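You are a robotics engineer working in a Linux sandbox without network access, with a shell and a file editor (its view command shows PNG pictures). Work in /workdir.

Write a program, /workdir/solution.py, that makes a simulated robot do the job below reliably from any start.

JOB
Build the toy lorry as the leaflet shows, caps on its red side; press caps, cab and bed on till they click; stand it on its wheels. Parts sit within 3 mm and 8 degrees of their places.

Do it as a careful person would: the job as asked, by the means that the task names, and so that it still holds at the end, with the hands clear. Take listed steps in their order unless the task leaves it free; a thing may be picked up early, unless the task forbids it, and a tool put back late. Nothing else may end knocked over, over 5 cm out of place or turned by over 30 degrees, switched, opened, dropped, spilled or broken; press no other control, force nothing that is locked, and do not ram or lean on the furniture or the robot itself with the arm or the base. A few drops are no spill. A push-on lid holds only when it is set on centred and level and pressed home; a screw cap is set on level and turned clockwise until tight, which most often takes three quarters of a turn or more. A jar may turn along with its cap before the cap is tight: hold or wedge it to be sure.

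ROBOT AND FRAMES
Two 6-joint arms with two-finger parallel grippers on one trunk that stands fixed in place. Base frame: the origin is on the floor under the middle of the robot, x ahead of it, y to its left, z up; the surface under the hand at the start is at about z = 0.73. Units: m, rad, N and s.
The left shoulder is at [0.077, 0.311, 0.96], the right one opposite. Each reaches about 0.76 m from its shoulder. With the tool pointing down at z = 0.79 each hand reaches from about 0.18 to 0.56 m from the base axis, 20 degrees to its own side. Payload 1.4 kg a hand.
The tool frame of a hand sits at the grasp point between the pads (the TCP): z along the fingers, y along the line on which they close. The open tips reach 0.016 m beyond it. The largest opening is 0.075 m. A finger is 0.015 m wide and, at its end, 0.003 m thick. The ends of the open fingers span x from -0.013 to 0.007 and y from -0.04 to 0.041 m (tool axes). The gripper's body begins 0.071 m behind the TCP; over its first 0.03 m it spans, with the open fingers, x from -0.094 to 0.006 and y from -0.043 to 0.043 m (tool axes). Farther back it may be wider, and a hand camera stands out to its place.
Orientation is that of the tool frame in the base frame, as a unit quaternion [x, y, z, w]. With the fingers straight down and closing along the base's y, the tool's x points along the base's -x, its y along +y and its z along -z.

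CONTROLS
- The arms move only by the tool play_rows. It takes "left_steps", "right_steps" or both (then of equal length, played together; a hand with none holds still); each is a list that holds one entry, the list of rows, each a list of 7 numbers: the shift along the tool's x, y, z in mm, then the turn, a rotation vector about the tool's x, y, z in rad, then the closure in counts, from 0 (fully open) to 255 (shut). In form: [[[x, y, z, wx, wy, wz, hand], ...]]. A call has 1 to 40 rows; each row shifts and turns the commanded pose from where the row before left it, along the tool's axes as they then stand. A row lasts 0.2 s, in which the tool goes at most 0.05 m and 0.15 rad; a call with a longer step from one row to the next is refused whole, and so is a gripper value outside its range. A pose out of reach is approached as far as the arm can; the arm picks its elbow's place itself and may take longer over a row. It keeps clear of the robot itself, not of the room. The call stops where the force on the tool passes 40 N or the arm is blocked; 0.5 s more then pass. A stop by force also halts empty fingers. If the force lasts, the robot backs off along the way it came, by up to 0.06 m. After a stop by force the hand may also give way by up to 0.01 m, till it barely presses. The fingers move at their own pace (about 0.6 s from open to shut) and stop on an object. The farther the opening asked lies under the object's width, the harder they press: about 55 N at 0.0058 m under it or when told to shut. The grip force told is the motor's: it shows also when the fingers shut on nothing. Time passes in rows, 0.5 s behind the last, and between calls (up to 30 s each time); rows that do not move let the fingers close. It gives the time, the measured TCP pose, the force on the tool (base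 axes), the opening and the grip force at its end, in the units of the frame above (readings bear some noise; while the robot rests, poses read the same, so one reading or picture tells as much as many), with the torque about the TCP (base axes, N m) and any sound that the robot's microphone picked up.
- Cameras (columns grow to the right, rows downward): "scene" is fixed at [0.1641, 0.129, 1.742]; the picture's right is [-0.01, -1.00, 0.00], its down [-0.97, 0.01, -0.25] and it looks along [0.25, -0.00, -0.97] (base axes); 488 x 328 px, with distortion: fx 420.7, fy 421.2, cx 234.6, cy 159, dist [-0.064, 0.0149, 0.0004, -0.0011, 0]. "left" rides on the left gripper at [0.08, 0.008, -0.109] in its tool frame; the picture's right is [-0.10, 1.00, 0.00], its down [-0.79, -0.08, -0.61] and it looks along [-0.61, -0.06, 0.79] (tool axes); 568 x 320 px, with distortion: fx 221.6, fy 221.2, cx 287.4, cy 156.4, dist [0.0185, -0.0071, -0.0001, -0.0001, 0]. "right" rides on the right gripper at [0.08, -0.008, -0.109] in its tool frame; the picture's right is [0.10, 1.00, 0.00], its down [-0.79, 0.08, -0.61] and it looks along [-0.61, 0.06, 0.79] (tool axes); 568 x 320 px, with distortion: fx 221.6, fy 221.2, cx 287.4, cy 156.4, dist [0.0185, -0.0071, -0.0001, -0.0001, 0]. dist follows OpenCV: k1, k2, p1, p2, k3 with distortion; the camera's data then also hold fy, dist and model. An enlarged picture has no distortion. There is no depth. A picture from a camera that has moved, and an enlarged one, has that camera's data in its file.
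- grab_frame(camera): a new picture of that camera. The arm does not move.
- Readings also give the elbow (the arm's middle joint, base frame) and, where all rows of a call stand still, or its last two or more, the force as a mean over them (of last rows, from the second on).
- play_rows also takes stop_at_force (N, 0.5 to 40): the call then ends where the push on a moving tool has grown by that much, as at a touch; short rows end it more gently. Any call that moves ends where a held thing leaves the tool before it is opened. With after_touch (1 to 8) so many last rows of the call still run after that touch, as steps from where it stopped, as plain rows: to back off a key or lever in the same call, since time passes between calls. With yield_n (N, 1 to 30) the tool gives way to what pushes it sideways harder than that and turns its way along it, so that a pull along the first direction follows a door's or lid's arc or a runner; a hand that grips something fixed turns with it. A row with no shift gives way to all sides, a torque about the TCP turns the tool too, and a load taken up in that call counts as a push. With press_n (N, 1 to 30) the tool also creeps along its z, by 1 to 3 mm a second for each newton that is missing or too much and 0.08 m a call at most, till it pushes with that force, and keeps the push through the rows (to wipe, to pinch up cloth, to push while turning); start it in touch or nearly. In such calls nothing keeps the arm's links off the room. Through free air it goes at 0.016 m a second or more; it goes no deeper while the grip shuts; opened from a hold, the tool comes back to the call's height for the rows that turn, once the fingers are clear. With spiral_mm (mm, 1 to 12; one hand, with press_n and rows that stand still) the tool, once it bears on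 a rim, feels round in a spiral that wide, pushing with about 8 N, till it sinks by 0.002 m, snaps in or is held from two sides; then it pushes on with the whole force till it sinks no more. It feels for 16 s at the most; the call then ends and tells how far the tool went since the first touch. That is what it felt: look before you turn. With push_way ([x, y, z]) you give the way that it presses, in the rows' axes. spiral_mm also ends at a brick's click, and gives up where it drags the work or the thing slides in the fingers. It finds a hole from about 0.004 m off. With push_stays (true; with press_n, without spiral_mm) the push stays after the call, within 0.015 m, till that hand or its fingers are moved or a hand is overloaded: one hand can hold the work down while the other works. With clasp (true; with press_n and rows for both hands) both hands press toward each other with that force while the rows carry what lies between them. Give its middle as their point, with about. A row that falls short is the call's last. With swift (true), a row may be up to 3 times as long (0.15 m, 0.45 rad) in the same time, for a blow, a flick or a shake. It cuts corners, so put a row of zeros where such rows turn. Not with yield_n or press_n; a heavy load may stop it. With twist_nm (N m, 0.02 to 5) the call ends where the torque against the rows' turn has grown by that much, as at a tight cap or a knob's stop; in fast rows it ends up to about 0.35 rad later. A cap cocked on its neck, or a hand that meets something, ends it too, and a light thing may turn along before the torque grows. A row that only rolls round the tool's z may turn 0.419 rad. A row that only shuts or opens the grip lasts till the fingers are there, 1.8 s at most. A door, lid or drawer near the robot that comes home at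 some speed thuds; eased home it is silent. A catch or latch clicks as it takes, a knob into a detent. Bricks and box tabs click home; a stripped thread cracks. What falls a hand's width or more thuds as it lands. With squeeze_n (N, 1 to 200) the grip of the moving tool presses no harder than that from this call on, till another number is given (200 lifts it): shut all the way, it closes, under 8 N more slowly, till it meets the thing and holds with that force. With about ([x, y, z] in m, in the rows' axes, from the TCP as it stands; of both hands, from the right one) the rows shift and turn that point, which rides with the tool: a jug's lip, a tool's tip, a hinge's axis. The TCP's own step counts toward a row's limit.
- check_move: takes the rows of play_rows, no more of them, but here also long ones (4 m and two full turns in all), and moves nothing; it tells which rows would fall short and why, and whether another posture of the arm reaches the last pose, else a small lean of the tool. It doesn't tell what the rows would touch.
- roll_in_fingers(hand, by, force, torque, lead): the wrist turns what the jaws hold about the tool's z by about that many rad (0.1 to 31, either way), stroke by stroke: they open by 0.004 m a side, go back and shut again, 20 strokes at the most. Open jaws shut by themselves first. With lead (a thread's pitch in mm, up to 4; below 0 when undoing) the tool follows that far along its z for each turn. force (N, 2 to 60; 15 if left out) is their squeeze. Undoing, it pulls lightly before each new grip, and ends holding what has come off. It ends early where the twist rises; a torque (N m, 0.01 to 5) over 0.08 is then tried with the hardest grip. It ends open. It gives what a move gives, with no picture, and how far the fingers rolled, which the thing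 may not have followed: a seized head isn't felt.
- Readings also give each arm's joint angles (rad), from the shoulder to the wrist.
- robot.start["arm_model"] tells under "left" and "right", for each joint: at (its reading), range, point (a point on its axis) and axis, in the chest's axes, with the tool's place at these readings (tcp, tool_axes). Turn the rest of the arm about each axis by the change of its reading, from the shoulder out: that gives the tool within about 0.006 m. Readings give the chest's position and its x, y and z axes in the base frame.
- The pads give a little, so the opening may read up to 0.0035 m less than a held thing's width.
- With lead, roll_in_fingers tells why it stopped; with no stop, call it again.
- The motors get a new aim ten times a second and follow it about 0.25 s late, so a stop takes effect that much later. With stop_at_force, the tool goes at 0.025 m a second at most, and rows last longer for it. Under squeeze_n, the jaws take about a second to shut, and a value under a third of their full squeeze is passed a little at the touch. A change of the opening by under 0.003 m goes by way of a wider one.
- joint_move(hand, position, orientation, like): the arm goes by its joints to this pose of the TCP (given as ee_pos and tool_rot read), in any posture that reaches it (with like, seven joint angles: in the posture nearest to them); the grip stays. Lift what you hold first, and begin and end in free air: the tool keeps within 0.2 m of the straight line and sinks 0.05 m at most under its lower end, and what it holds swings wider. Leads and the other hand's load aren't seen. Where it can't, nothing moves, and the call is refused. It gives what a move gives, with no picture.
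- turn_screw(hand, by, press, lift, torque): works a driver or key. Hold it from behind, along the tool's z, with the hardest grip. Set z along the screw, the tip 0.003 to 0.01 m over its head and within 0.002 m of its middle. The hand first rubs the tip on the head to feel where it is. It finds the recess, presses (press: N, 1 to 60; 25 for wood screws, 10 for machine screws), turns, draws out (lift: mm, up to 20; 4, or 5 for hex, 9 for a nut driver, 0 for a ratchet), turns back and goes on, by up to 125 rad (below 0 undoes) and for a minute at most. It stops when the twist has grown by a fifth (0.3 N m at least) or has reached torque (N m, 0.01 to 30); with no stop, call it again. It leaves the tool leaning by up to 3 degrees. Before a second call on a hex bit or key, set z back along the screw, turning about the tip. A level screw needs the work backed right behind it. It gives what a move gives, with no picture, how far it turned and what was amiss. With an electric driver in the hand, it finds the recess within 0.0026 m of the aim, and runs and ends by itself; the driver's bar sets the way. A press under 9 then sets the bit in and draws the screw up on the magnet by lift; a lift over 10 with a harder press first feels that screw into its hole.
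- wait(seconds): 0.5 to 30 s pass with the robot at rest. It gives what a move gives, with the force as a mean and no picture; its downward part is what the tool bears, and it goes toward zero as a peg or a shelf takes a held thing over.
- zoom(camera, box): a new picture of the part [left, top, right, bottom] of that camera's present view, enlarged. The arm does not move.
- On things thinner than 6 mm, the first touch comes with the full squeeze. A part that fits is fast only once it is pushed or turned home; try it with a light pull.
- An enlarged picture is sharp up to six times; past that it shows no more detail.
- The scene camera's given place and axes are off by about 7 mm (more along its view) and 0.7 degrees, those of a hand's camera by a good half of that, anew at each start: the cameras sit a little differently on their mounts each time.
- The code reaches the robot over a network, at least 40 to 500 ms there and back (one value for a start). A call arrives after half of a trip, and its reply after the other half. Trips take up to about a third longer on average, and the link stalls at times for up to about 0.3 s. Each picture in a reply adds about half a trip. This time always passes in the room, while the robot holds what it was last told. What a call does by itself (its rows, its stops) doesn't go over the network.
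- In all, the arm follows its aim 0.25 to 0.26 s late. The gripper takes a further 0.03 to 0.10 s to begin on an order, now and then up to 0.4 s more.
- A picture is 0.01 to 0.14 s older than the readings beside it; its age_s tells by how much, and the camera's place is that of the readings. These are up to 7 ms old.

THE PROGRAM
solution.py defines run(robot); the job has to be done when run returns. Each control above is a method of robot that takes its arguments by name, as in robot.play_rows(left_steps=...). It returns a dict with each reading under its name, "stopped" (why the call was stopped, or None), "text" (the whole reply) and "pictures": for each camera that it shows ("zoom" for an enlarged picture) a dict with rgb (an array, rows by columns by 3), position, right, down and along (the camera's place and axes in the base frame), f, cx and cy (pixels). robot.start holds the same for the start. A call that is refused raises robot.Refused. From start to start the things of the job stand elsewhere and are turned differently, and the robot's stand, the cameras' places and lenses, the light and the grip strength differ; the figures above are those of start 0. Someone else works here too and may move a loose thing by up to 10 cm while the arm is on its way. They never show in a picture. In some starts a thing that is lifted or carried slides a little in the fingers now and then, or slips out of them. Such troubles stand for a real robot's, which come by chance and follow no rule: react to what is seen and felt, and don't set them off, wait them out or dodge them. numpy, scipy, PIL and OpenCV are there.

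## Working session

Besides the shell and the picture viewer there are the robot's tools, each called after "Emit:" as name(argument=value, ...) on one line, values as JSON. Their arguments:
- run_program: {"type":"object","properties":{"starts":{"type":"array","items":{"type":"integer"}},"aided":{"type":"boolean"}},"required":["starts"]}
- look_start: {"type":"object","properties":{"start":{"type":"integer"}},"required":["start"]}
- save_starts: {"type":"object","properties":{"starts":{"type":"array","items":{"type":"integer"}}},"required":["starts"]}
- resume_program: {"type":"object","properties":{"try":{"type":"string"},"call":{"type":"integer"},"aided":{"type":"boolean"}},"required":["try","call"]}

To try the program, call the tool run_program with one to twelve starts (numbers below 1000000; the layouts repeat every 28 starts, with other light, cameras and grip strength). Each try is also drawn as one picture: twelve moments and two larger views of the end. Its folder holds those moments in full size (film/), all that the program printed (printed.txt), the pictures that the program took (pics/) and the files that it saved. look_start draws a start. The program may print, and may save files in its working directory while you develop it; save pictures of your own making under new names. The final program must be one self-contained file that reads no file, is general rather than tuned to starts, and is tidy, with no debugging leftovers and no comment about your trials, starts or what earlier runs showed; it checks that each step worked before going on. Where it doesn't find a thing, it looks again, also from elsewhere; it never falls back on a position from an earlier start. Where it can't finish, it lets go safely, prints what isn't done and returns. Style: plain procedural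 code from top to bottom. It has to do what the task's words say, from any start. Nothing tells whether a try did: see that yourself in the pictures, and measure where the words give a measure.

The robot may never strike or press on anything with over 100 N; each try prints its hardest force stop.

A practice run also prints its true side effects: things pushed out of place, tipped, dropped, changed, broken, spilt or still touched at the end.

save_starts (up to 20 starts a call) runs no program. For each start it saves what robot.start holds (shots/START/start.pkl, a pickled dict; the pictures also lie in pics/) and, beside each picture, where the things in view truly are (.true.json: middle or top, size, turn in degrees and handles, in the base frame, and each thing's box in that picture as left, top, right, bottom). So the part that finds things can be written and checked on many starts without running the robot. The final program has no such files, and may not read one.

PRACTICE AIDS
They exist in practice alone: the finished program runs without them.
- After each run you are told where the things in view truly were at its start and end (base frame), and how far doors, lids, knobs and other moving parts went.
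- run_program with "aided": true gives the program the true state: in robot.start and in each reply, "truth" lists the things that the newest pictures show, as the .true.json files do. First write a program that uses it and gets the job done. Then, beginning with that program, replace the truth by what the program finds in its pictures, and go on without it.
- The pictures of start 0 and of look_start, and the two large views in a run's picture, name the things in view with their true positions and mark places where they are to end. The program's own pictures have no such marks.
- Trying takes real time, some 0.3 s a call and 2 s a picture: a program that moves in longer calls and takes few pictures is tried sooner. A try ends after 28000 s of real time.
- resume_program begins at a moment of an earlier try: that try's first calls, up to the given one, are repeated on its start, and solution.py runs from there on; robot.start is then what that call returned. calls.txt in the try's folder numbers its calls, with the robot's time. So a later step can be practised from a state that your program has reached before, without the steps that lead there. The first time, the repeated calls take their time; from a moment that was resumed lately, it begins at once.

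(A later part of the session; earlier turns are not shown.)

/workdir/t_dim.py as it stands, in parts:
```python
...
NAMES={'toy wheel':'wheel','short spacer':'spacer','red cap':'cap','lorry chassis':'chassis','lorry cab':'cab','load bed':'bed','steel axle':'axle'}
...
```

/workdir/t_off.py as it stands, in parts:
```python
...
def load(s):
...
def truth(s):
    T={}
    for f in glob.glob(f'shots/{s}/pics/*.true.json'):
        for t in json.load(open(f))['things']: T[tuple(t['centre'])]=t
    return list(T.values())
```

```bash
cd /workdir && cat src/60_looking.py src/90_run.py src/dev.py p_survey.py t_off.py t_det.py t_dim.py mont.py
```

```text
# ---------------------------------------------------------------- finding things


def picture_pose(shot):
    return pose(shot["position"], Rotation.from_matrix(np.c_[shot["right"], shot["down"], shot["along"]]).as_matrix())


def picture(w, arm, about=None):
    """A view from the arm's camera, enlarged on the given points."""
    size = np.array(arm.lens["rgb"].shape[1::-1], float)
    corner, span = np.zeros(2), size
    if about is not None:
        seen = apply(inverse(camera_pose(arm)), about)
        uv = seen[:, :2] / np.maximum(seen[:, 2:], 0.01) * arm.lens["f"] + (arm.lens["cx"], arm.lens["cy"])
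        low, high = np.clip(uv.min(0), 0, size), np.clip(uv.max(0), 0, size)
        span = size * np.clip(max((high - low + 24) / size), 0.2, 1)
        corner = np.clip((low + high - span) / 2, 0, size - span)
    box = np.r_[corner, np.minimum(corner + span, size)].round(1).tolist()
    shot = w.robot.zoom(camera=arm.hand, box=box)["pictures"]["zoom"]
    note_joints(w, arm, joint_angles(arm.hand, picture_pose(shot) @ inverse(arm.mount)))
    return Record(arm=arm, q=arm.q, rgb=(shot["rgb"] * arm.gains).astype(np.float32), f=shot["f"],
                           centre=np.array([shot["cx"], shot["cy"]]) - 0.5, opening=arm.opening)


def balance_colours(view):
    """Most of a view from above is grey: the table, the hand and the robot's stand."""
    rgb = view.rgb.reshape(-1, 3) + 1
    level = rgb.mean(1, keepdims=True)
    gains = 1 / np.median((rgb / level)[level[:, 0] > np.median(level)], 0)
    view.arm.gains = view.arm.gains * gains
    view.rgb *= gains


def best_fit(w, view, thing, starts, reach=None):
    """The best of the fits from several starting poses, fitted once more."""
    fits = [found for found in (fit(w, view, thing, start, reach) for start in starts) if found]
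    return fit(w, view, thing, max(fits, key=lambda found: found.merit).pose, 4) if fits else None


def find_fingertips(w, view):
    """Learns from a view of the open fingers how the camera sits on the hand."""
    tips = add_thing(w, "fingertips", view.arm, np.eye(4), spread(0.3, 0.2))
    tips.shapes = [finger_slab(slices, side, view.opening, tone)
                   for side in (-1, 1) for slices, tone in ((FINGER[:3], "dark"), (FINGER[2:5], None))]
    along = camera_pose(view.arm)[:3, 2]
    found = best_fit(w, view, tips, [shifted(where(tips), depth * MM * along) for depth in range(-21, 22, 7)], 45)
    good = found is not None and found.support > 0.7
    if good:
        accept(w, tips, found)
    drop_thing(w, tips)
    return good


def colour_masks(view):
    rgb = cv2.GaussianBlur(view.rgb, (0, 0), 0.6)
    red, yellow, level = tone_of("red", rgb), tone_of("yellow", rgb), rgb.mean(2)
    around = cv2.medianBlur(np.clip(level, 0, 255).astype(np.uint8), 41)
    wood = (red > 0.045) & (yellow > 0.02) & (yellow < 0.3)
    pale = cv2.blur(yellow - red, (3, 3)) > 0.04
    return {"wheel": yellow > 0.3, "cab": red + yellow < -0.14, "bed": yellow > 0.3, "chassis": wood & pale,
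            "jig": wood & ~pale & (red < 0.22), "cap": red > 0.22, "spacer": (level < 0.62 * around) & (red < 0.12)}


def hull_in_picture(view, points):
    return cv2.convexHull(pixels(view, points).astype(np.float32))


def covered_by(view, things):
    """The pixels that these things and the hand itself take up."""
    mask = np.zeros(view.rgb.shape[:2], np.uint8)
    to_camera = inverse(camera_pose(view.arm))
    for T, shapes in [(where(view.arm), gripper_shapes(view.opening))] + [(where(t), t.shapes) for t in things]:
        for points in (apply(to_camera @ T, s.points) for s in shapes):
            if points[:, 2].min() > 0.005:
                cv2.fillConvexPoly(mask, np.rint(hull_in_picture(view, points)).astype(np.int32), 1)
    return cv2.dilate(mask, np.ones((5, 5))) > 0


def resting(kind, R):
    """The pose on the table, with its middle over the origin, of a part that is turned by R."""
    points = np.vstack([s.points for s in SHAPES[kind] if s.tone]) @ R.T
    return pose(np.r_[-(points.max(0) + points.min(0))[:2] / 2, -points[:, 2].min()], R)


def coloured_points(kind):
    """The corners of that part of a thing which shows in its colour mask."""
    return np.vstack([s.points for s in SHAPES[kind][kind == "wheel":] if s.tone])


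def guesses(view, kind, blob, rests):
    """Poses at which a part of this kind would look like the blob (a convex hull in the picture), best first."""
    to_camera, area = inverse(camera_pose(view.arm)), cv2.contourArea(blob)
    points, found = coloured_points(kind), []

    def under_middle(hull, level):
        m = cv2.moments(hull)
        return on_level(view, (m["m10"] / m["m00"], m["m01"] / m["m00"]), level) * (1, 1, 0)

    for R in rests:
        rest = shifted(resting(kind, R), TABLE_Z * UP)
        level = apply(rest, points)[:, 2].mean()
        middle = under_middle(blob, level)
        for yaw in [0] if kind in ROUND and abs(R[2, 2]) > 0.9 else np.arange(0, 360, 10) * DEG:
            T = pose(middle, turn_z(yaw)) @ rest
            if apply(to_camera @ T, points)[:, 2].min() < 0.02:
                break
            hull = hull_in_picture(view, apply(to_camera @ T, points))
            if not 0.3 < area / cv2.contourArea(hull) < 3:
                break
            T = shifted(T, middle - under_middle(hull, level))
            hull = hull_in_picture(view, apply(to_camera @ T, points))
            shared = cv2.intersectConvexConvex(hull, blob)[0]
            found.append((shared / (area + cv2.contourArea(hull) - shared), T))
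    return [T for overlap, T in sorted(found, key=lambda guess: -guess[0]) if overlap > 0.5]


def blobs(w, view, mask, farthest):
    """Convex hulls of the patches in the mask that may be something on the open table."""
    to_camera = inverse(camera_pose(view.arm))
    screens = [s.planes @ inverse(to_camera @ where(t)) for t in w.things if t.kind in ("stand", "leaflet")
               for s in t.shapes if s.planes is not None]
    grey = abs(tone_of("wood", view.rgb)) < 0.07
    for contour in cv2.findContours(mask.astype(np.uint8), cv2.RETR_EXTERNAL, cv2.CHAIN_APPROX_SIMPLE)[0]:
        corners = contour.reshape(-1, 1, 2) + np.array([(-0.5, 0), (0.5, 0), (0, -0.5), (0, 0.5)])
        hull = cv2.convexHull(corners.reshape(-1, 2).astype(np.float32))
        x, y, wide, high = cv2.boundingRect(contour)
        place = on_level(view, [(x + wide / 2, y + high / 2)], TABLE_Z)
        if (7 < cv2.contourArea(hull) < 1.8 * mask[y:y + high, x:x + wide].sum()
                and place[0, 0] > 0.1 and norm(place[0, :2]) < farthest
                and grey[max(y - 8, 0):y + high + 8, max(x - 8, 0):x + wide + 8].mean() > 0.15
                and not any(crossed(apply(to_camera, place), planes)[0] for planes in screens)):
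            yield hull


def is_good(found, support=0.65):
    return found is not None and found.support > support and found.surprise < 5


def measure(w, view, thing):
    """Fits a known thing where it should be. True if it is there."""
    found = fit(w, view, thing)
    if found is None or found.share < 0.3:
        return False
    if not is_good(found):
        found = fit(w, view, thing, found.pose, 5) or found
    if thing.kind in ("cab", "chassis") and thing.parent is w.table and not children(w, thing):
        found = facing_right_way(w, view, thing, found)
    if is_good(found):
        accept(w, thing, found)
    return is_good(found)


def stripe_seen(view, T):
    """Above zero where the red stripe shows on a chassis at the pose T, below zero where it should but doesn't."""
    M = inverse(camera_pose(view.arm)) @ T
    points = apply(M, [(x, -CHASSIS_WIDTH / 2, AXLE_HEIGHT) for x in np.linspace(-35 * MM, 35 * MM, 15)])
    high = 12 * MM * view.f * (M[:3, 1] @ points[7]) / norm(points[7])**2
    if high < 2.5 or points[:, 2].min() < 0.01:
        return 0
    uv = pixels(view, points)
    rgb = colours(view, uv[None])[0]
    return np.sign(tone_of("red", rgb) - 0.2)[in_view(view, uv, 2) & (tone_of("wood", rgb) > 0.12)].sum()


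def facing_right_way(w, view, thing, found):
    """Weighs which end is the front, turns the thing round if it is the other one, and gives the fit that holds."""
    half_turn = pose(R=turn_z(np.pi))
    thing.T = thing.T @ half_turn
    other = fit(w, view, thing, found.pose @ half_turn, 5)
    if other and (is_good(found) or is_good(other)):
        stripe = stripe_seen(view, found.pose) - stripe_seen(view, other.pose)
        thing.direction += found.merit - other.merit if thing.kind == "cab" else stripe
    if thing.direction < 0:
        thing.direction = -thing.direction
        return other
    thing.T = thing.T @ half_turn
    return found


def is_gone(w, view, thing, mask):
    """Whether the thing's place is in plain view and shows hardly any of its colour."""
    M = inverse(camera_pose(view.arm)) @ where(thing)
    if outline(view, thing, M, solids_in_view(w, view, thing))[3] < 0.7:
        return False
    hull = hull_in_picture(view, apply(M, coloured_points(thing.kind)))
    place = cv2.fillConvexPoly(np.zeros(mask.shape, np.uint8), np.rint(hull).astype(np.int32), 1)
    near = cv2.dilate(place, np.ones((7, 7))) > 0
    return place.sum() > 25 and mask[near].sum() < 0.2 * place.sum()


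def take_in(w, view, kind, starts, unseen):
    """Fits a part to a blob: a known one that may be there, or else a new one. Gives the thing, or None."""
    on_table = inverse(where(w.table)) @ starts[0]
    thing = add_thing(w, kind, w.table, on_table, lying_spread(kind, on_table))
    found = best_fit(w, view, thing, starts, 8)
    if found is not None:
        thing.T = nudged(thing.T, difference(found.pose, where(thing)) * (thing.spread > 10 * MM))
        found = fit(w, view, thing, found.pose, 4)
    if not is_good(found, 0.72) or found.share < 0.6 or (kind == "spacer" and found.contrast < 0.55):
        drop_thing(w, thing)
        return None
    thing.shapes = []
    for known in [other for other in loose(w, kind) if other in unseen]:
        apart = norm(found.pose[:2, 3] - where(known)[:2, 3])
        again = fit(w, view, known, pose(found.pose[:3, 3], where(known)[:3, :3]), 8) if apart < 0.06 else None
        if is_good(again):
            accept(w, known, again)
            drop_thing(w, thing)
            return known
        if apart < WIDTH[kind] and not children(w, known):
            thing.seen = known.seen
            drop_thing(w, known)
    thing.shapes = SHAPES[kind]
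    found = fit(w, view, thing, found.pose, 4) or found
    accept(w, thing, found)
    return thing


def notice(w, view, kinds=PARTS, farthest=1.0):
    """Measures the known things in a view and takes in the parts that no known thing explains."""
    note_joints(w, view.arm, view.q)
    order = ["wheel", "jig", "cab", "bed", "chassis", "axle", "cap", "spacer"]
    known = sorted((t for t in w.things if t.kind in order), key=lambda t: order.index(t.kind))
    unseen = [thing for thing in known if not measure(w, view, thing)]
    masks = colour_masks(view)
    for kind in kinds:
        present = [t for t in w.things if t.kind in order and t not in unseen]
        for blob in blobs(w, view, masks[kind] & ~covered_by(view, present), farthest):
            starts = guesses(view, kind, blob, [np.eye(3)])[:4]
            thing = starts and take_in(w, view, kind, starts, unseen)
            unseen = [other for other in unseen if other is not thing]
    for thing in unseen:
        if thing.kind in PARTS and thing in loose(w, thing.kind) and is_gone(w, view, thing, masks[thing.kind]):
            thing.missed += 1
            if thing.missed >= min(thing.seen, 2):
                drop_thing(w, thing)


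def find_leaflet(w, views):
    """The leaflet stands behind the jig: tries its light sheet at all places there."""
    edges = [(x, 0, 0, 1) for x in range(-200, 201, 25)] + [(side * 210, y, -side, 0) for side in (-1, 1)
                                                           for y in range(20, 200, 25)]
    pairs = np.array([[(x + k * dx, y + k * dy, 0) for k in (9, -9)] for x, y, dx, dy in edges]) * MM
    behind = where(w.jig) @ pose(R=turn_z(0 if where(w.jig)[:2, 1] @ where(w.jig)[:2, 3] > 0 else np.pi))
    places = [behind @ pose((x * MM, y * MM, 0), turn_z(yaw * DEG) @ turn_x(LEAFLET_SLOPE))
              for x in range(-240, 241, 15) for y in range(40, 280, 8) for yaw in range(-15, 16, 3)]
    points = np.array([apply(T, pairs) for T in places], np.float32)
    score = np.zeros(len(places))
    for view in views:
        note_joints(w, view.arm, view.q)
        light = np.where(covered_by(view, []), np.nan, tone_of("light", view.rgb)).astype(np.float32)
        seen = apply(inverse(camera_pose(view.arm)).astype(np.float32), points).reshape(len(places), -1, 3)
        uv = np.where(seen[..., 2:] > 0.02, pixels(view, seen), -9).astype(np.float32)
        level = cv2.remap(light, uv, None, cv2.INTER_NEAREST, borderValue=np.nan)
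        score += np.nansum(np.clip(level[:, ::2] - level[:, 1::2], -0.15, 0.15), 1)
    add_thing(w, "leaflet", w.table, inverse(where(w.table)) @ places[score.argmax()], spread(0, 0))


def read_survey(w, views):
    """Finds the big parts first, which shows where the jig and the leaflet are, and then all the rest."""
    for view in views:
        notice(w, view, ("wheel", "cab", "bed", "chassis", "jig"), farthest=0.75)
    jigs = sorted(loose(w, "jig"), key=lambda thing: thing.seen)
    if not jigs:
        return False
    w.jig = jigs.pop()
    for thing in jigs:
        drop_thing(w, thing)
    w.axles = [add_thing(w, "axle", w.jig, pose((x, 0, JIG_TOP)), spread((0.3, 0.3, 0.1), (0.2, 0.2, 0)))
               for x in (-AXLE_X, AXLE_X)]
    find_leaflet(w, views)
    for view in views:
        notice(w, view)
    return True


def new_world(robot):
    w = Record(robot=robot, things=[], arms={}, P=np.zeros((48, 48)))
    at_rest = robot.wait(seconds=2)
    for number, hand in enumerate(HANDS):
        lens, tool = robot.grab_frame(camera=hand)["pictures"][hand], reading_pose(at_rest, hand)
        q = joint_angles(hand, tool)
        w.arms[hand] = Record(kind="arm", hand=hand, x=np.zeros(24), rows=24 * number + np.arange(24),
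                                       q=q, aim=q, way=np.zeros(6), closure=0, lens=lens, gains=np.ones(3),
                                       mount=inverse(tool) @ picture_pose(lens))
    start_filter(w)
    take_readings(w, at_rest)
    w.table = add_thing(w, "table", None, pose((0, 0, TABLE_Z)), spread(0, 0))
    add_thing(w, "stand", None, np.eye(4), spread(0, 0))
    return w
import pickle
np.set_printoptions(precision=3, suppress=True, linewidth=200)
def run(robot):
    w=new_world(robot); log=[]
    def shot(arm,about=None,tag=''):
        v=picture(w,arm,about); log.append(dict(h=arm.hand,q=v.q,rgb=v.rgb.astype(np.uint8),f=v.f,centre=v.centre,opening=v.opening,tag=tag,mount=arm.mount))
    for arm in w.arms.values(): park(w,arm)
    for h,arm in w.arms.items():
        for k,(sw,far) in enumerate([(12,0),(-22,0),(-55,1),(-28,1),(-2,1),(24,1)]):
            q=np.r_[sw*DEG*OUTWARD[h],(0.55,1.15,1.42) if far else (0.1,1.8,1.42),0,0]
            travel(w,arm,q)
            if k==0:
                shot(arm,apply(where(arm),np.array([(7,y,z) for y in(-55,55) for z in (24,-30)])*MM),'fingers'); set_opening(w,arm,0)
            shot(arm)
        park(w,arm)
    pickle.dump(log,open('log.pkl','wb'))
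from core import *
import core,pickle,sys,json,glob,time
from mont import mont
from t_dim import draw,NAMES
np.set_printoptions(precision=3,suppress=True,linewidth=200)
STARTS=[0,1,2,3,5,6,7,8,10,11,13]
def load(s):
    log=pickle.load(open(glob.glob(f'runs/01[23]_start{s}/log.pkl')[0],'rb'))
    w=Record(things=[],arms={},P=np.zeros((48,48)))
    for k,h in enumerate(HANDS):
        w.arms[h]=Record(kind='arm',hand=h,x=np.zeros(24),rows=np.arange(24)+24*k,q=PARKED*[OUTWARD[h],1,1,1,1,1],mount=[l for l in log if l['h']==h][0]['mount'],gains=np.ones(3),opening=0.0)
    start_filter(w); w.table=add_thing(w,'table',None,pose((0,0,.73)),spread(0,0)); add_thing(w,'stand',None,np.eye(4),spread(0,0))
    views=[];tips=[]
    for h in HANDS:
        L=[l for l in log if l['h']==h]; arm=w.arms[h]
        mk=lambda l:Record(arm=arm,q=l['q'],rgb=(l['rgb']*arm.gains).astype(np.float32),f=l['f'],centre=l['centre'],opening=l['opening'])
        balance_colours(mk(L[1])); tips.append(mk(L[0])); views+=[mk(l) for l in L[1:]]
    return w,tips,views
def truth(s):
    T={}
    for f in glob.glob(f'shots/{s}/pics/*.true.json'):
        for t in json.load(open(f))['things']: T[tuple(t['centre'])]=t
    return list(T.values())
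from t_off import *
def report(w,s):
    T=[t for t in truth(s) if t['name'] in NAMES]
    out=[]
    for t in children(w,w.table):
        if t.kind=='leaflet': out.append('leaflet %s %.0f'%(t.T[:2,3].round(3),yaw_of(t.T)/DEG)); continue
        if t.kind=='jig': c=[dict(centre=np.mean([x['centre'] for x in T if x['name']=='steel axle'],0),yaw=[x for x in T if x['name']=='steel axle'][0]['yaw'])]
        else: c=[x for x in T if NAMES[x['name']]==t.kind]
        b=min(c,key=lambda x:norm(np.array(x['centre'][:2])-t.T[:2,3])); d=norm(np.array(b['centre'][:2])-t.T[:2,3])/MM
        per=180 if t.kind in('bed','jig') else 360
        out.append('%s%d/%d:%s'%(t.kind[:3],t.seen,t.missed,'%.0f'%d if d<30 else str(t.T[:2,3].round(2)))+('' if t.kind in ROUND else '(%.0f°%s)'%((yaw_of(t.T)/DEG-b['yaw']+per/2)%per-per/2,' d%d'%t.direction if t.direction else '')))
    print(s,' '.join(sorted(out)))
if __name__=='__main__':
  for s in [int(a) for a in sys.argv[1:]] or STARTS:
    w,tips,views=load(s); t0=time.time()
    ok=[find_fingertips(w,v) for v in tips]
    read_survey(w,views)
    report(w,s); print('%.0fs'%(time.time()-t0))
from core import *
import core,pickle,sys
from mont import mont
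np.set_printoptions(precision=3,suppress=True,linewidth=200)
NAMES={'toy wheel':'wheel','short spacer':'spacer','red cap':'cap','lorry chassis':'chassis','lorry cab':'cab','load bed':'bed','steel axle':'axle'}
def camT(p):
    R=np.array([p['right'],p['down'],p['along']]).T; U,_,V=np.linalg.svd(R); return pose(p['position'],U@V)
def readT(r,h): return pose(r[h+'_ee_pos'],Rotation.from_quat(r[h+'_tool_rot']).as_matrix())
def world():
    w=Record(things=[],arms={})
    for k,h in enumerate(HANDS):
        w.arms[h]=Record(kind='arm',hand=h,x=np.zeros(24),rows=np.arange(24)+24*k,q=np.array([0,.4,1.5,1.2,0,0.]),mount=None)
    w.P=np.zeros((48,48)); start_filter(w)
    w.table=add_thing(w,'table',None,pose((0,0,.73)),spread(0,0)); return w
def mkview(w,l,key,gain,off=0.5):
    arm=w.arms[l['h']]; p=l[key]
    if arm.mount is None: arm.mount=inverse(readT(l['r'],l['h']))@camT(p)
    note_joints(w,arm,joint_angles(l['h'],camT(p)@inverse(arm.mount)))
    rgb=p['rgb']
    if 'dist' in p:
        K=np.array([[p['f'],0,p['cx']-off],[0,p['fy'],p['cy']-off],[0,0,1]]); K2=K.copy(); K2[1,1]=p['f']
        rgb=cv2.undistort(rgb,K,np.array(p['dist']),None,K2)
    return Record(arm=arm,rgb=(rgb*gain).astype(np.float32),f=p['f'],centre=np.array([p['cx'],p['cy']])-off,opening=l['r'][l['h']+'_width'])
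def draw(w,view,things=None,scale=2,gam=0.7):
    im=np.clip(255*(view.rgb[:,:,::-1]/255)**gam,0,255).astype(np.uint8); im=cv2.resize(im,None,fx=scale,fy=scale,interpolation=cv2.INTER_CUBIC)
    C=camera_pose(view.arm)
    for t in things or w.things:
        if not t.shapes: continue
        p,n,k,sh=outline(view,t,inverse(C)@where(t),solids_in_view(w,view,t))
        for u in pixels(view,p): cv2.circle(im,tuple(int(x) for x in np.rint((u+.5)*scale-.5)),1,(0,255,0),-1)
    return im
def truth_things(w,log,extra=()):
    seen={}
    for l in log:
        for t in l['truth']:
            if t['name'] in NAMES: seen[tuple(t['centre'])]=t
    ax=[t for t in seen.values() if t['name']=='steel axle']
    c=np.mean([t['centre'] for t in ax],0)
    jig=add_thing(w,'jig',w.table,pose((c[0],c[1],0),turn_z(ax[0]['yaw']*DEG)),spread((.3,.3,0.05),0.05))
    for s in (-1,1): add_thing(w,'axle',jig,pose((s*AXLE_X,0,JIG_TOP)),spread(0.2,0.1))
    for t in seen.values():
        k=NAMES[t['name']]
        if k!='axle': add_thing(w,k,w.table,pose((*t['centre'][:2],0),turn_z(t['yaw']*DEG)),spread((.4,.4,.05),(.05,.05,0 if k in ROUND else .4)))
def gains(log,h):
    c=np.median(np.concatenate([l['pic']['rgb'][20:130,150:420].reshape(-1,3) for l in log if l['h']==h]),0); return c.mean()/c
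if __name__=='__main__':
    import time
    log=pickle.load(open(f'runs/008_start{sys.argv[1]}/log.pkl','rb'))
    w=world(); truth_things(w,log); G={h:gains(log,h) for h in HANDS}; print(G)
    order=['wheel','bed','cab','chassis','jig','cap','spacer','axle']
    for rep in range(2):
      ims=[]; t0=time.time()
      for i,l in enumerate(log):
        for key in ['pic','zoom']:
            v=mkview(w,l,key,G[l['h']]); out=''
            for t in sorted(w.things[1:],key=lambda t:order.index(t.kind)):
                f=fit(w,v,t)
                if f is None or f.share<0.3: continue
                good=f.support>0.6 and f.surprise<6 and t.kind not in('jig',)
                if good: accept(w,t,f)
                out+=' %s %.2f/%.1f'%(t.kind[:3],f.support,f.surprise)
            if rep and key=='zoom': print(i,out); ims.append(draw(w,v,scale=1.5))
      print(time.time()-t0)
    for a in w.arms.values(): print(a.x[:6]/DEG,a.x[FLEX]*1e3,a.x[SEAT][:3]/MM,a.x[SEAT][3:]/DEG)
    pickle.dump((w,G),open('v/w.pkl','wb'))
    mont([ims[int(i)] for i in sys.argv[2:]],2,'v/m.png')
import sys,cv2,numpy as np,glob
def mont(files,cols,out,scale=1,label=True):
    ims=[cv2.imread(f) if isinstance(f,str) else f for f in files]
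    ims=[cv2.resize(i,None,fx=scale,fy=scale,interpolation=cv2.INTER_CUBIC if scale>1 else cv2.INTER_AREA) for i in ims]
    h=max(i.shape[0] for i in ims); w=max(i.shape[1] for i in ims)
    rows=(len(ims)+cols-1)//cols
    m=np.zeros((rows*h,cols*w,3),np.uint8)
    for k,i in enumerate(ims):
        if label and isinstance(files[k],str):
            i=i.copy(); cv2.putText(i,files[k].split('/')[-1][:-4],(3,12),0,0.45,(0,255,255),1)
        m[k//cols*h:k//cols*h+i.shape[0],k%cols*w:k%cols*w+i.shape[1]]=i
    cv2.imwrite(out,m)
if __name__=='__main__':
    mont(sys.argv[4:],int(sys.argv[2]),sys.argv[1],float(sys.argv[3]))
```

View /workdir/start0/pics/000_scene.png

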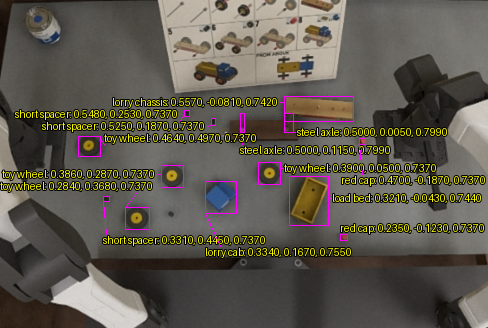

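```bash
cd /workdir && cat > t_list.py <<'E'
from t_off import *
for s in range(14):
    T=truth(s); out=[]
    ax=[t for t in T if t['name']=='steel axle']
    c=np.mean([t['centre'] for t in ax],0)
    out.append('JIG %.3f,%.3f y%.0f'%(c[0],c[1],ax[0]['yaw']))
    for t in T:
        k=NAMES.get(t['name'],t['name'])
        if k=='axle': continue
        out.append('%s %.2f,%.2f'%(k[:3],*t['centre'][:2])+(' y%.0f'%t['yaw'] if k in('cab','bed','chassis') else ''))
    print(s,' | '.join(sorted(out)))
E
python3 t_list.py; python3 - <<'E'
import json
d=json.load(open('/workdir/shots/0/pics/000_scene.true.json'))
print(json.dumps(d)[:1500])
E
ls runs/013_start1; cat runs/013_start1/calls.txt | head -12
```

```text
0 JIG 0.500,0.060 y-90 | bed 0.32,-0.04 y-25 | cab 0.33,0.17 y-44 | cap 0.23,-0.12 | cap 0.47,-0.19 | cha 0.56,-0.08 y-95 | spa 0.29,0.29 | spa 0.33,0.45 | spa 0.53,0.19 | spa 0.55,0.25 | whe 0.28,0.37 | whe 0.39,0.05 | whe 0.39,0.29 | whe 0.46,0.50
1 JIG 0.450,0.110 y-90 | bed 0.23,-0.32 y-22 | cab 0.47,-0.19 y-94 | cap 0.28,0.16 | cap 0.36,-0.30 | cha 0.28,-0.06 y-48 | spa 0.17,0.35 | spa 0.34,0.28 | spa 0.42,0.28 | whe 0.27,0.23 | whe 0.32,0.34 | whe 0.39,0.11 | whe 0.49,0.47
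2 JIG 0.550,-0.090 y-90 | bed 0.60,-0.27 y-54 | cab 0.31,-0.22 y-127 | cap 0.46,-0.23 | cap 0.51,-0.27 | cha 0.42,-0.04 y-76 | spa 0.43,-0.24 | spa 0.48,0.12 | spa 0.49,-0.16 | spa 0.50,0.01 | whe 0.32,-0.12 | whe 0.41,0.19 | whe 0.55,0.14 | whe 0.58,0.22
3 JIG 0.550,0.010 y-90 | bed 0.43,-0.18 y117 | cab 0.59,-0.32 y-8 | cap 0.43,-0.09 | cap 0.44,-0.01 | cha 0.36,0.11 y80 | spa 0.37,0.44 | spa 0.51,0.14 | spa 0.54,0.23 | spa 0.55,0.18 | whe 0.31,-0.02 | whe 0.50,0.06 | whe 0.61,0.04 | whe 0.66,0.40
4 JIG 0.550,-0.040 y-90 | bed 0.56,-0.28 y62 | cab 0.41,-0.19 y-15 | cap 0.34,-0.20 | cap 0.46,-0.27 | cha 0.32,-0.04 y-116 | spa 0.41,-0.08 | spa 0.42,0.20 | spa 0.46,0.02 | spa 0.60,0.18 | whe 0.33,0.14 | whe 0.43,0.34 | whe 0.49,0.09 | whe 0.56,0.28
5 JIG 0.500,-0.040 y-90 | bed 0.41,-0.36 y176 | cab 0.34,-0.21 y-152 | cap 0.41,-0.29 | cap 0.50,-0.20 | cha 0.37,0.01 y65 | spa 0.42,-0.11 | spa 0.42,-0.21 | spa 0.57,0.01 | whe 0.36,0.23 | whe 0.43,0.40 | whe 0.45,0.30 | whe 0.54,0.24
6 JIG 0.500,0.010 y-90 | bed 0.32,-0.12 y83 | cab 0.29,-0.32 y169 | cap 0.38,-0.06 | cap 0.41,-0.36 | cha 0.39,0.07 y66 | lea 0.74,0.12 | spa 0.28,-0.03 | spa 0.40,0.20 | spa 0.42,-0.07 | whe 0.29,0.08 | whe 0.30,0.29 | whe 0.39,0.37 | whe 0.53,0.28
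7 JIG 0.523,0.113 y-45 | bed 0.62,-0.05 y94 | cab 0.41,-0.09 y-141 | cap 0.51,-0.16 | cap 0.69,0.02 | cha 0.43,0.03 y137 | sma 0.32,0.73 | spa 0.26,0.19 | spa 0.38,0.17 | spa 0.48,0.27 | spa 0.55,0.20 | whe 0.24,0.26 | whe 0.33,-0.01 | whe 0.36,0.24 | whe 0.43,0.13
8 JIG 0.650,0.010 y-90 | bed 0.52,-0.28 y21 | cab 0.44,-0.46 y-149 | cap 0.41,0.07 | cap 0.58,-0.17 | cha 0.50,-0.07 y-164 | spa 0.42,0.41 | spa 0.46,0.24 | spa 0.51,0.18 | spa 0.60,0.16 | whe 0.46,0.31 | whe 0.47,0.09 | whe 0.58,0.23 | whe 0.73,0.09
9 JIG 0.500,0.060 y-90 | bed 0.56,-0.13 y15 | cab 0.32,-0.24 y29 | cap 0.23,-0.19 | cap 0.33,-0.33 | cha 0.37,0.01 y-139 | spa 0.40,0.22 | spa 0.47,-0.07 | spa 0.57,0.41 | spa 0.60,0.03 | whe 0.32,0.16 | whe 0.36,0.29 | whe 0.42,0.17 | whe 0.59,0.21
10 JIG 0.550,-0.090 y-90 | bed 0.32,-0.46 y-77 | cab 0.44,-0.26 y150 | cap 0.49,-0.17 | cap 0.51,-0.39 | cha 0.37,-0.06 y109 | spa 0.41,0.14 | spa 0.44,0.24 | spa 0.46,-0.05 | spa 0.49,-0.01 | whe 0.35,0.28 | whe 0.60,0.31 | whe 0.61,0.08 | whe 0.62,-0.18
11 JIG 0.594,0.043 y-45 | bed 0.78,-0.24 y60 | cab 0.51,-0.03 y-22 | cap 0.63,-0.10 | cap 0.70,-0.33 | cha 0.38,0.00 y58 | spa 0.37,0.33 | spa 0.46,0.12 | spa 0.55,0.16 | whe 0.21,0.19 | whe 0.34,0.13 | whe 0.41,-0.12 | whe 0.51,-0.23
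12 JIG 0.500,-0.040 y-90 | bed 0.35,-0.28 y18 | cab 0.56,-0.30 y-41 | cap 0.30,-0.15 | cap 0.40,-0.41 | cha 0.30,0.06 y97 | lea 0.67,0.00 | spa 0.22,0.23 | spa 0.37,0.02 | spa 0.41,-0.03 | spa 0.54,0.16 | whe 0.30,0.26 | whe 0.30,0.38 | whe 0.43,0.25 | whe 0.45,0.36
13 JIG 0.450,-0.090 y-90 | bed 0.51,-0.36 y151 | cab 0.30,-0.23 y-62 | cap 0.36,-0.13 | cap 0.37,-0.35 | cha 0.49,0.14 y-132 | lea 0.69,-0.04 | spa 0.28,-0.10 | spa 0.32,0.34 | spa 0.41,0.02 | spa 0.62,0.23 | whe 0.20,0.01 | whe 0.30,-0.04 | whe 0.36,0.12 | whe 0.37,0.24
{"time_s": 0.0, "things": [{"name": "lorry chassis", "centre": [0.557, -0.081, 0.742], "size": [0.17, 0.044, 0.025], "yaw": -95.0, "tilt": 0, "foot_top_z": [0.73, 0.755], "box": [284, 96, 353, 121]}, {"name": "steel axle", "centre": [0.5, 0.115, 0.799], "size": [0.012, 0.012, 0.122], "yaw": -90.0, "tilt": 0, "foot_top_z": [0.738, 0.86], "box": [240, 113, 244, 132]}, {"name": "toy wheel", "centre": [0.386, 0.287, 0.737], "size": [0.052, 0.052, 0.014], "yaw": 50.0, "tilt": 0, "foot_top_z": [0.73, 0.744], "box": [161, 165, 183, 187]}, {"name": "short spacer", "centre": [0.525, 0.187, 0.737], "size": [0.011, 0.011, 0.014], "yaw": 155.0, "tilt": 0, "foot_top_z": [0.73, 0.744], "box": [211, 118, 215, 125]}, {"name": "toy wheel", "centre": [0.464, 0.497, 0.737], "size": [0.052, 0.052, 0.014], "yaw": -38.0, "tilt": 0, "foot_top_z": [0.73, 0.744], "box": [78, 136, 100, 156]}, {"name": "short spacer", "centre": [0.331, 0.445, 0.737], "size": [0.011, 0.011, 0.014], "yaw": -121.0, "tilt": 0, "foot_top_z": [0.73, 0.744], "box": [103, 196, 109, 201]}, {"name": "steel axle", "centre": [0.5, 0.005, 0.799], "size": [0.012, 0.012, 0.122], "yaw": -90.0, "tilt": 0, "foot_top_z": [0.738, 0.86], "box": [284, 113, 293, 132]}, {"name": "toy wheel", "centre": [0.284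, 0.368, 0.737], "size": [0.052, 0.052, 0.014], "yaw": -120.0, "tilt": 0, "foot_top_z": [0.73, 0.744], "box": [125, 207, 149, 229]}, {"name": "short spacer", "centre": [0.548, 0.253, 0.737], "size": [0.011, 0.011, 0.014], "yaw": 114.0, "ti
calls.txt
film
film.png
log.pkl
pics
printed.txt
solution.py
1 2.6 s wait
2 2.7 s grab_frame
3 2.9 s grab_frame
4 4.8 s play_rows
5 7.9 s play_rows
6 9.5 s play_rows
7 9.6 s zoom
8 11.2 s play_rows
9 11.4 s zoom
10 13.1 s play_rows
11 13.2 s zoom
12 15.3 s play_rows
```

```bash
cd /workdir && ls v | head -80; ls runs
```

```text
m.png
m2.png
w.pkl
002_start1
003_start4
004_start4
005_start12
005_start4
005_start5
006_start4
007_start4
008_start1
008_start4
009_start5
010_start0
010_start1
010_start2
010_start3
010_start4
010_start5
011_start0
011_start11
011_start8
012_start0
013_start1
013_start10
013_start11
013_start13
013_start2
013_start3
013_start5
013_start6
013_start7
013_start8
```

```bash
cd /workdir && ls runs/002_start1/pics runs/003_start4/pics runs/004_start4/pics runs/009_start5/pics | head -80; ls runs/013_start1/film; cat lib.py | head -60
```

```text
runs/002_start1/pics:
000_left.json
000_left.png
000_right.json
000_right.png
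000_scene.json
000_scene.png

runs/003_start4/pics:
000_left.json
000_left.png
000_right.json
000_right.png
000_scene.json
000_scene.png
001_zoom.json
001_zoom.png
002_zoom.json
002_zoom.png
003_zoom.json
003_zoom.png
004_zoom.json
004_zoom.png
005_zoom.json
005_zoom.png
006_zoom.json
006_zoom.png
007_zoom.json
007_zoom.png
008_zoom.json
008_zoom.png
009_zoom.json
009_zoom.png
010_zoom.json
010_zoom.png
011_zoom.json
011_zoom.png

runs/004_start4/pics:
000_left.json
000_left.png
000_right.json
000_right.png
000_scene.json
000_scene.png
063_right.json
063_right.png
064_zoom.json
064_zoom.png
065_zoom.json
065_zoom.png
066_zoom.json
066_zoom.png

runs/009_start5/pics:
000_left.json
000_left.png
000_right.json
000_right.png
000_scene.json
000_scene.png
00_0s.png
01_8s.png
02_8s.png
03_13s.png
04_19s.png
05_19s.png
06_24s.png
07_24s.png
08_30s.png
09_36s.png
10_36s.png
11_38s.png
import numpy as np, cv2, pickle, time
from scipy.spatial.transform import Rotation
np.set_printoptions(precision=4,suppress=True,linewidth=200)
SIDE={'left':-1.0,'right':1.0}
BASE={'left':np.array([0.06,0.3,0.96]),'right':np.array([0.06,-0.3,0.96])}
UPPER=0.264; FORE=np.hypot(0.06,0.245); BEND=np.arctan2(0.06,0.245); WRIST=0.074
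TIP=np.array([0.044,0,0.1663])
LO=np.array([-2.58,-1.5359,0.0349,-1.5359,-1.5359,-2.0595]); HI=np.array([2.58,2.0595,3.0543,1.5359,1.5359,2.0595])
def rot(v): return Rotation.from_rotvec(v).as_matrix()
def rotvec(R): return Rotation.from_matrix(R).as_rotvec()
def rx(a): c,s=np.cos(a),np.sin(a); return np.array([[1,0,0],[0,c,-s],[0,s,c]])
def ry(a): c,s=np.cos(a),np.sin(a); return np.array([[c,0,s],[0,1,0],[-s,0,c]])
def rz(a): c,s=np.cos(a),np.sin(a); return np.array([[c,-s,0],[s,c,0],[0,0,1]])
def pose(R,p):
    T=np.eye(4); T[:3,:3]=R; T[:3,3]=p; return T
def inv(T): return pose(T[:3,:3].T,-T[:3,:3].T@T[:3,3])
def links(h,q):
    A=rz(q[0]); th=q[1]+q[2]+q[3]
    d=lambda t: A@np.array([np.sin(t),0,np.cos(t)])
    s=BASE[h]+A@[0.02,0,0]; e=s+UPPER*d(q[1]); f=e+FORE*d(q[1]+q[2]-BEND); w=f+WRIST*d(th)
    R=A@ry(th)@rx(q[4])@rz(q[5])
    return s,e,f,w,pose(R,w+R@TIP)
def fk(h,q): return links(h,q)[4]
def ik(h,T):
    R=T[:3,:3]; w=T[:3,3]-R@TIP-BASE[h]
    a=np.arctan2(w[1],w[0]); M=rz(-a)@R
    b=-np.arcsin(np.clip(M[1,2],-1,1)); th=np.arctan2(M[0,2],M[2,2])%(2*np.pi); c=np.arctan2(M[1,0],M[1,1])
    r=np.hypot(w[0],w[1])-0.02-WRIST*np.sin(th); z=w[2]-WRIST*np.cos(th)
    k=(r*r+z*z-UPPER**2-FORE**2)/(2*UPPER*FORE)
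    if abs(k)>1: return None
    e=np.arccos(k); s=np.arctan2(r,z)-np.arctan2(FORE*np.sin(e),UPPER+FORE*np.cos(e))
    return np.array([a,s,e+BEND,th-s-e-BEND,b,c])
def ok(q,m=0.03): return q is not None and np.all(q>LO+m) and np.all(q<HI-m)
def read_pose(r,h): return pose(Rotation.from_quat(r[h+'_tool_rot']).as_matrix(),r[h+'_ee_pos'])
def read_q(r,h):
    j=r[h+'_joint angles']; s=SIDE[h]
    return np.array([s*j[0],j[1],j[3],j[4],s*(j[5]-np.pi/2),s*j[6]])
def tool(p,yaw=0,pitch=0,roll=0):
    "fingers down, leaning away by pitch toward heading yaw"
    return pose(rz(yaw)@ry(np.pi-pitch)@rz(roll),p)
def row(A,B,g):
    D=inv(A)@B
    return [float(x) for x in np.r_[D[:3,3]*1000,rotvec(D[:3,:3])]]+[int(g)]
def jpath(h,A,B,step=0.04,turn=0.13):
    qa,qb=ik(h,A),ik(h,B)
    for n in range(1,200):
        P=[A]+[fk(h,qa+(qb-qa)*k/n) for k in range(1,n)]+[B]
        if all(np.linalg.norm(a[:3,3]-b[:3,3])<step and np.linalg.norm(rotvec(a[:3,:3].T@b[:3,:3]))<turn for a,b in zip(P,P[1:])): return P[1:]
def lpath(A,B,step=0.04,turn=0.13):
    v=rotvec(A[:3,:3].T@B[:3,:3]); d=B[:3,3]-A[:3,3]
    n=int(max(np.linalg.norm(v)/turn,np.linalg.norm(d)/step))+1
    return [pose(A[:3,:3]@rot(v*k/n),A[:3,3]+d*k/n) for k in range(1,n+1)]
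class Bot:
    def __init__(s,robot):
        s.robot=robot; s.r=robot.start; s.cmd={h:read_pose(s.r,h) for h in SIDE}; s.g={h:0 for h in SIDE}
    def play(s,h,P,g=None,**k):
        if g is not None: s.g[h]=g
        for i in range(0,len(P),40):
            Q=[s.cmd[h]]+P[i:i+40]
            s.r=s.robot.play_rows(**{h+'_steps':[[row(a,b,s.g[h]) for a,b in zip(Q,Q[1:])]]},**k)
```

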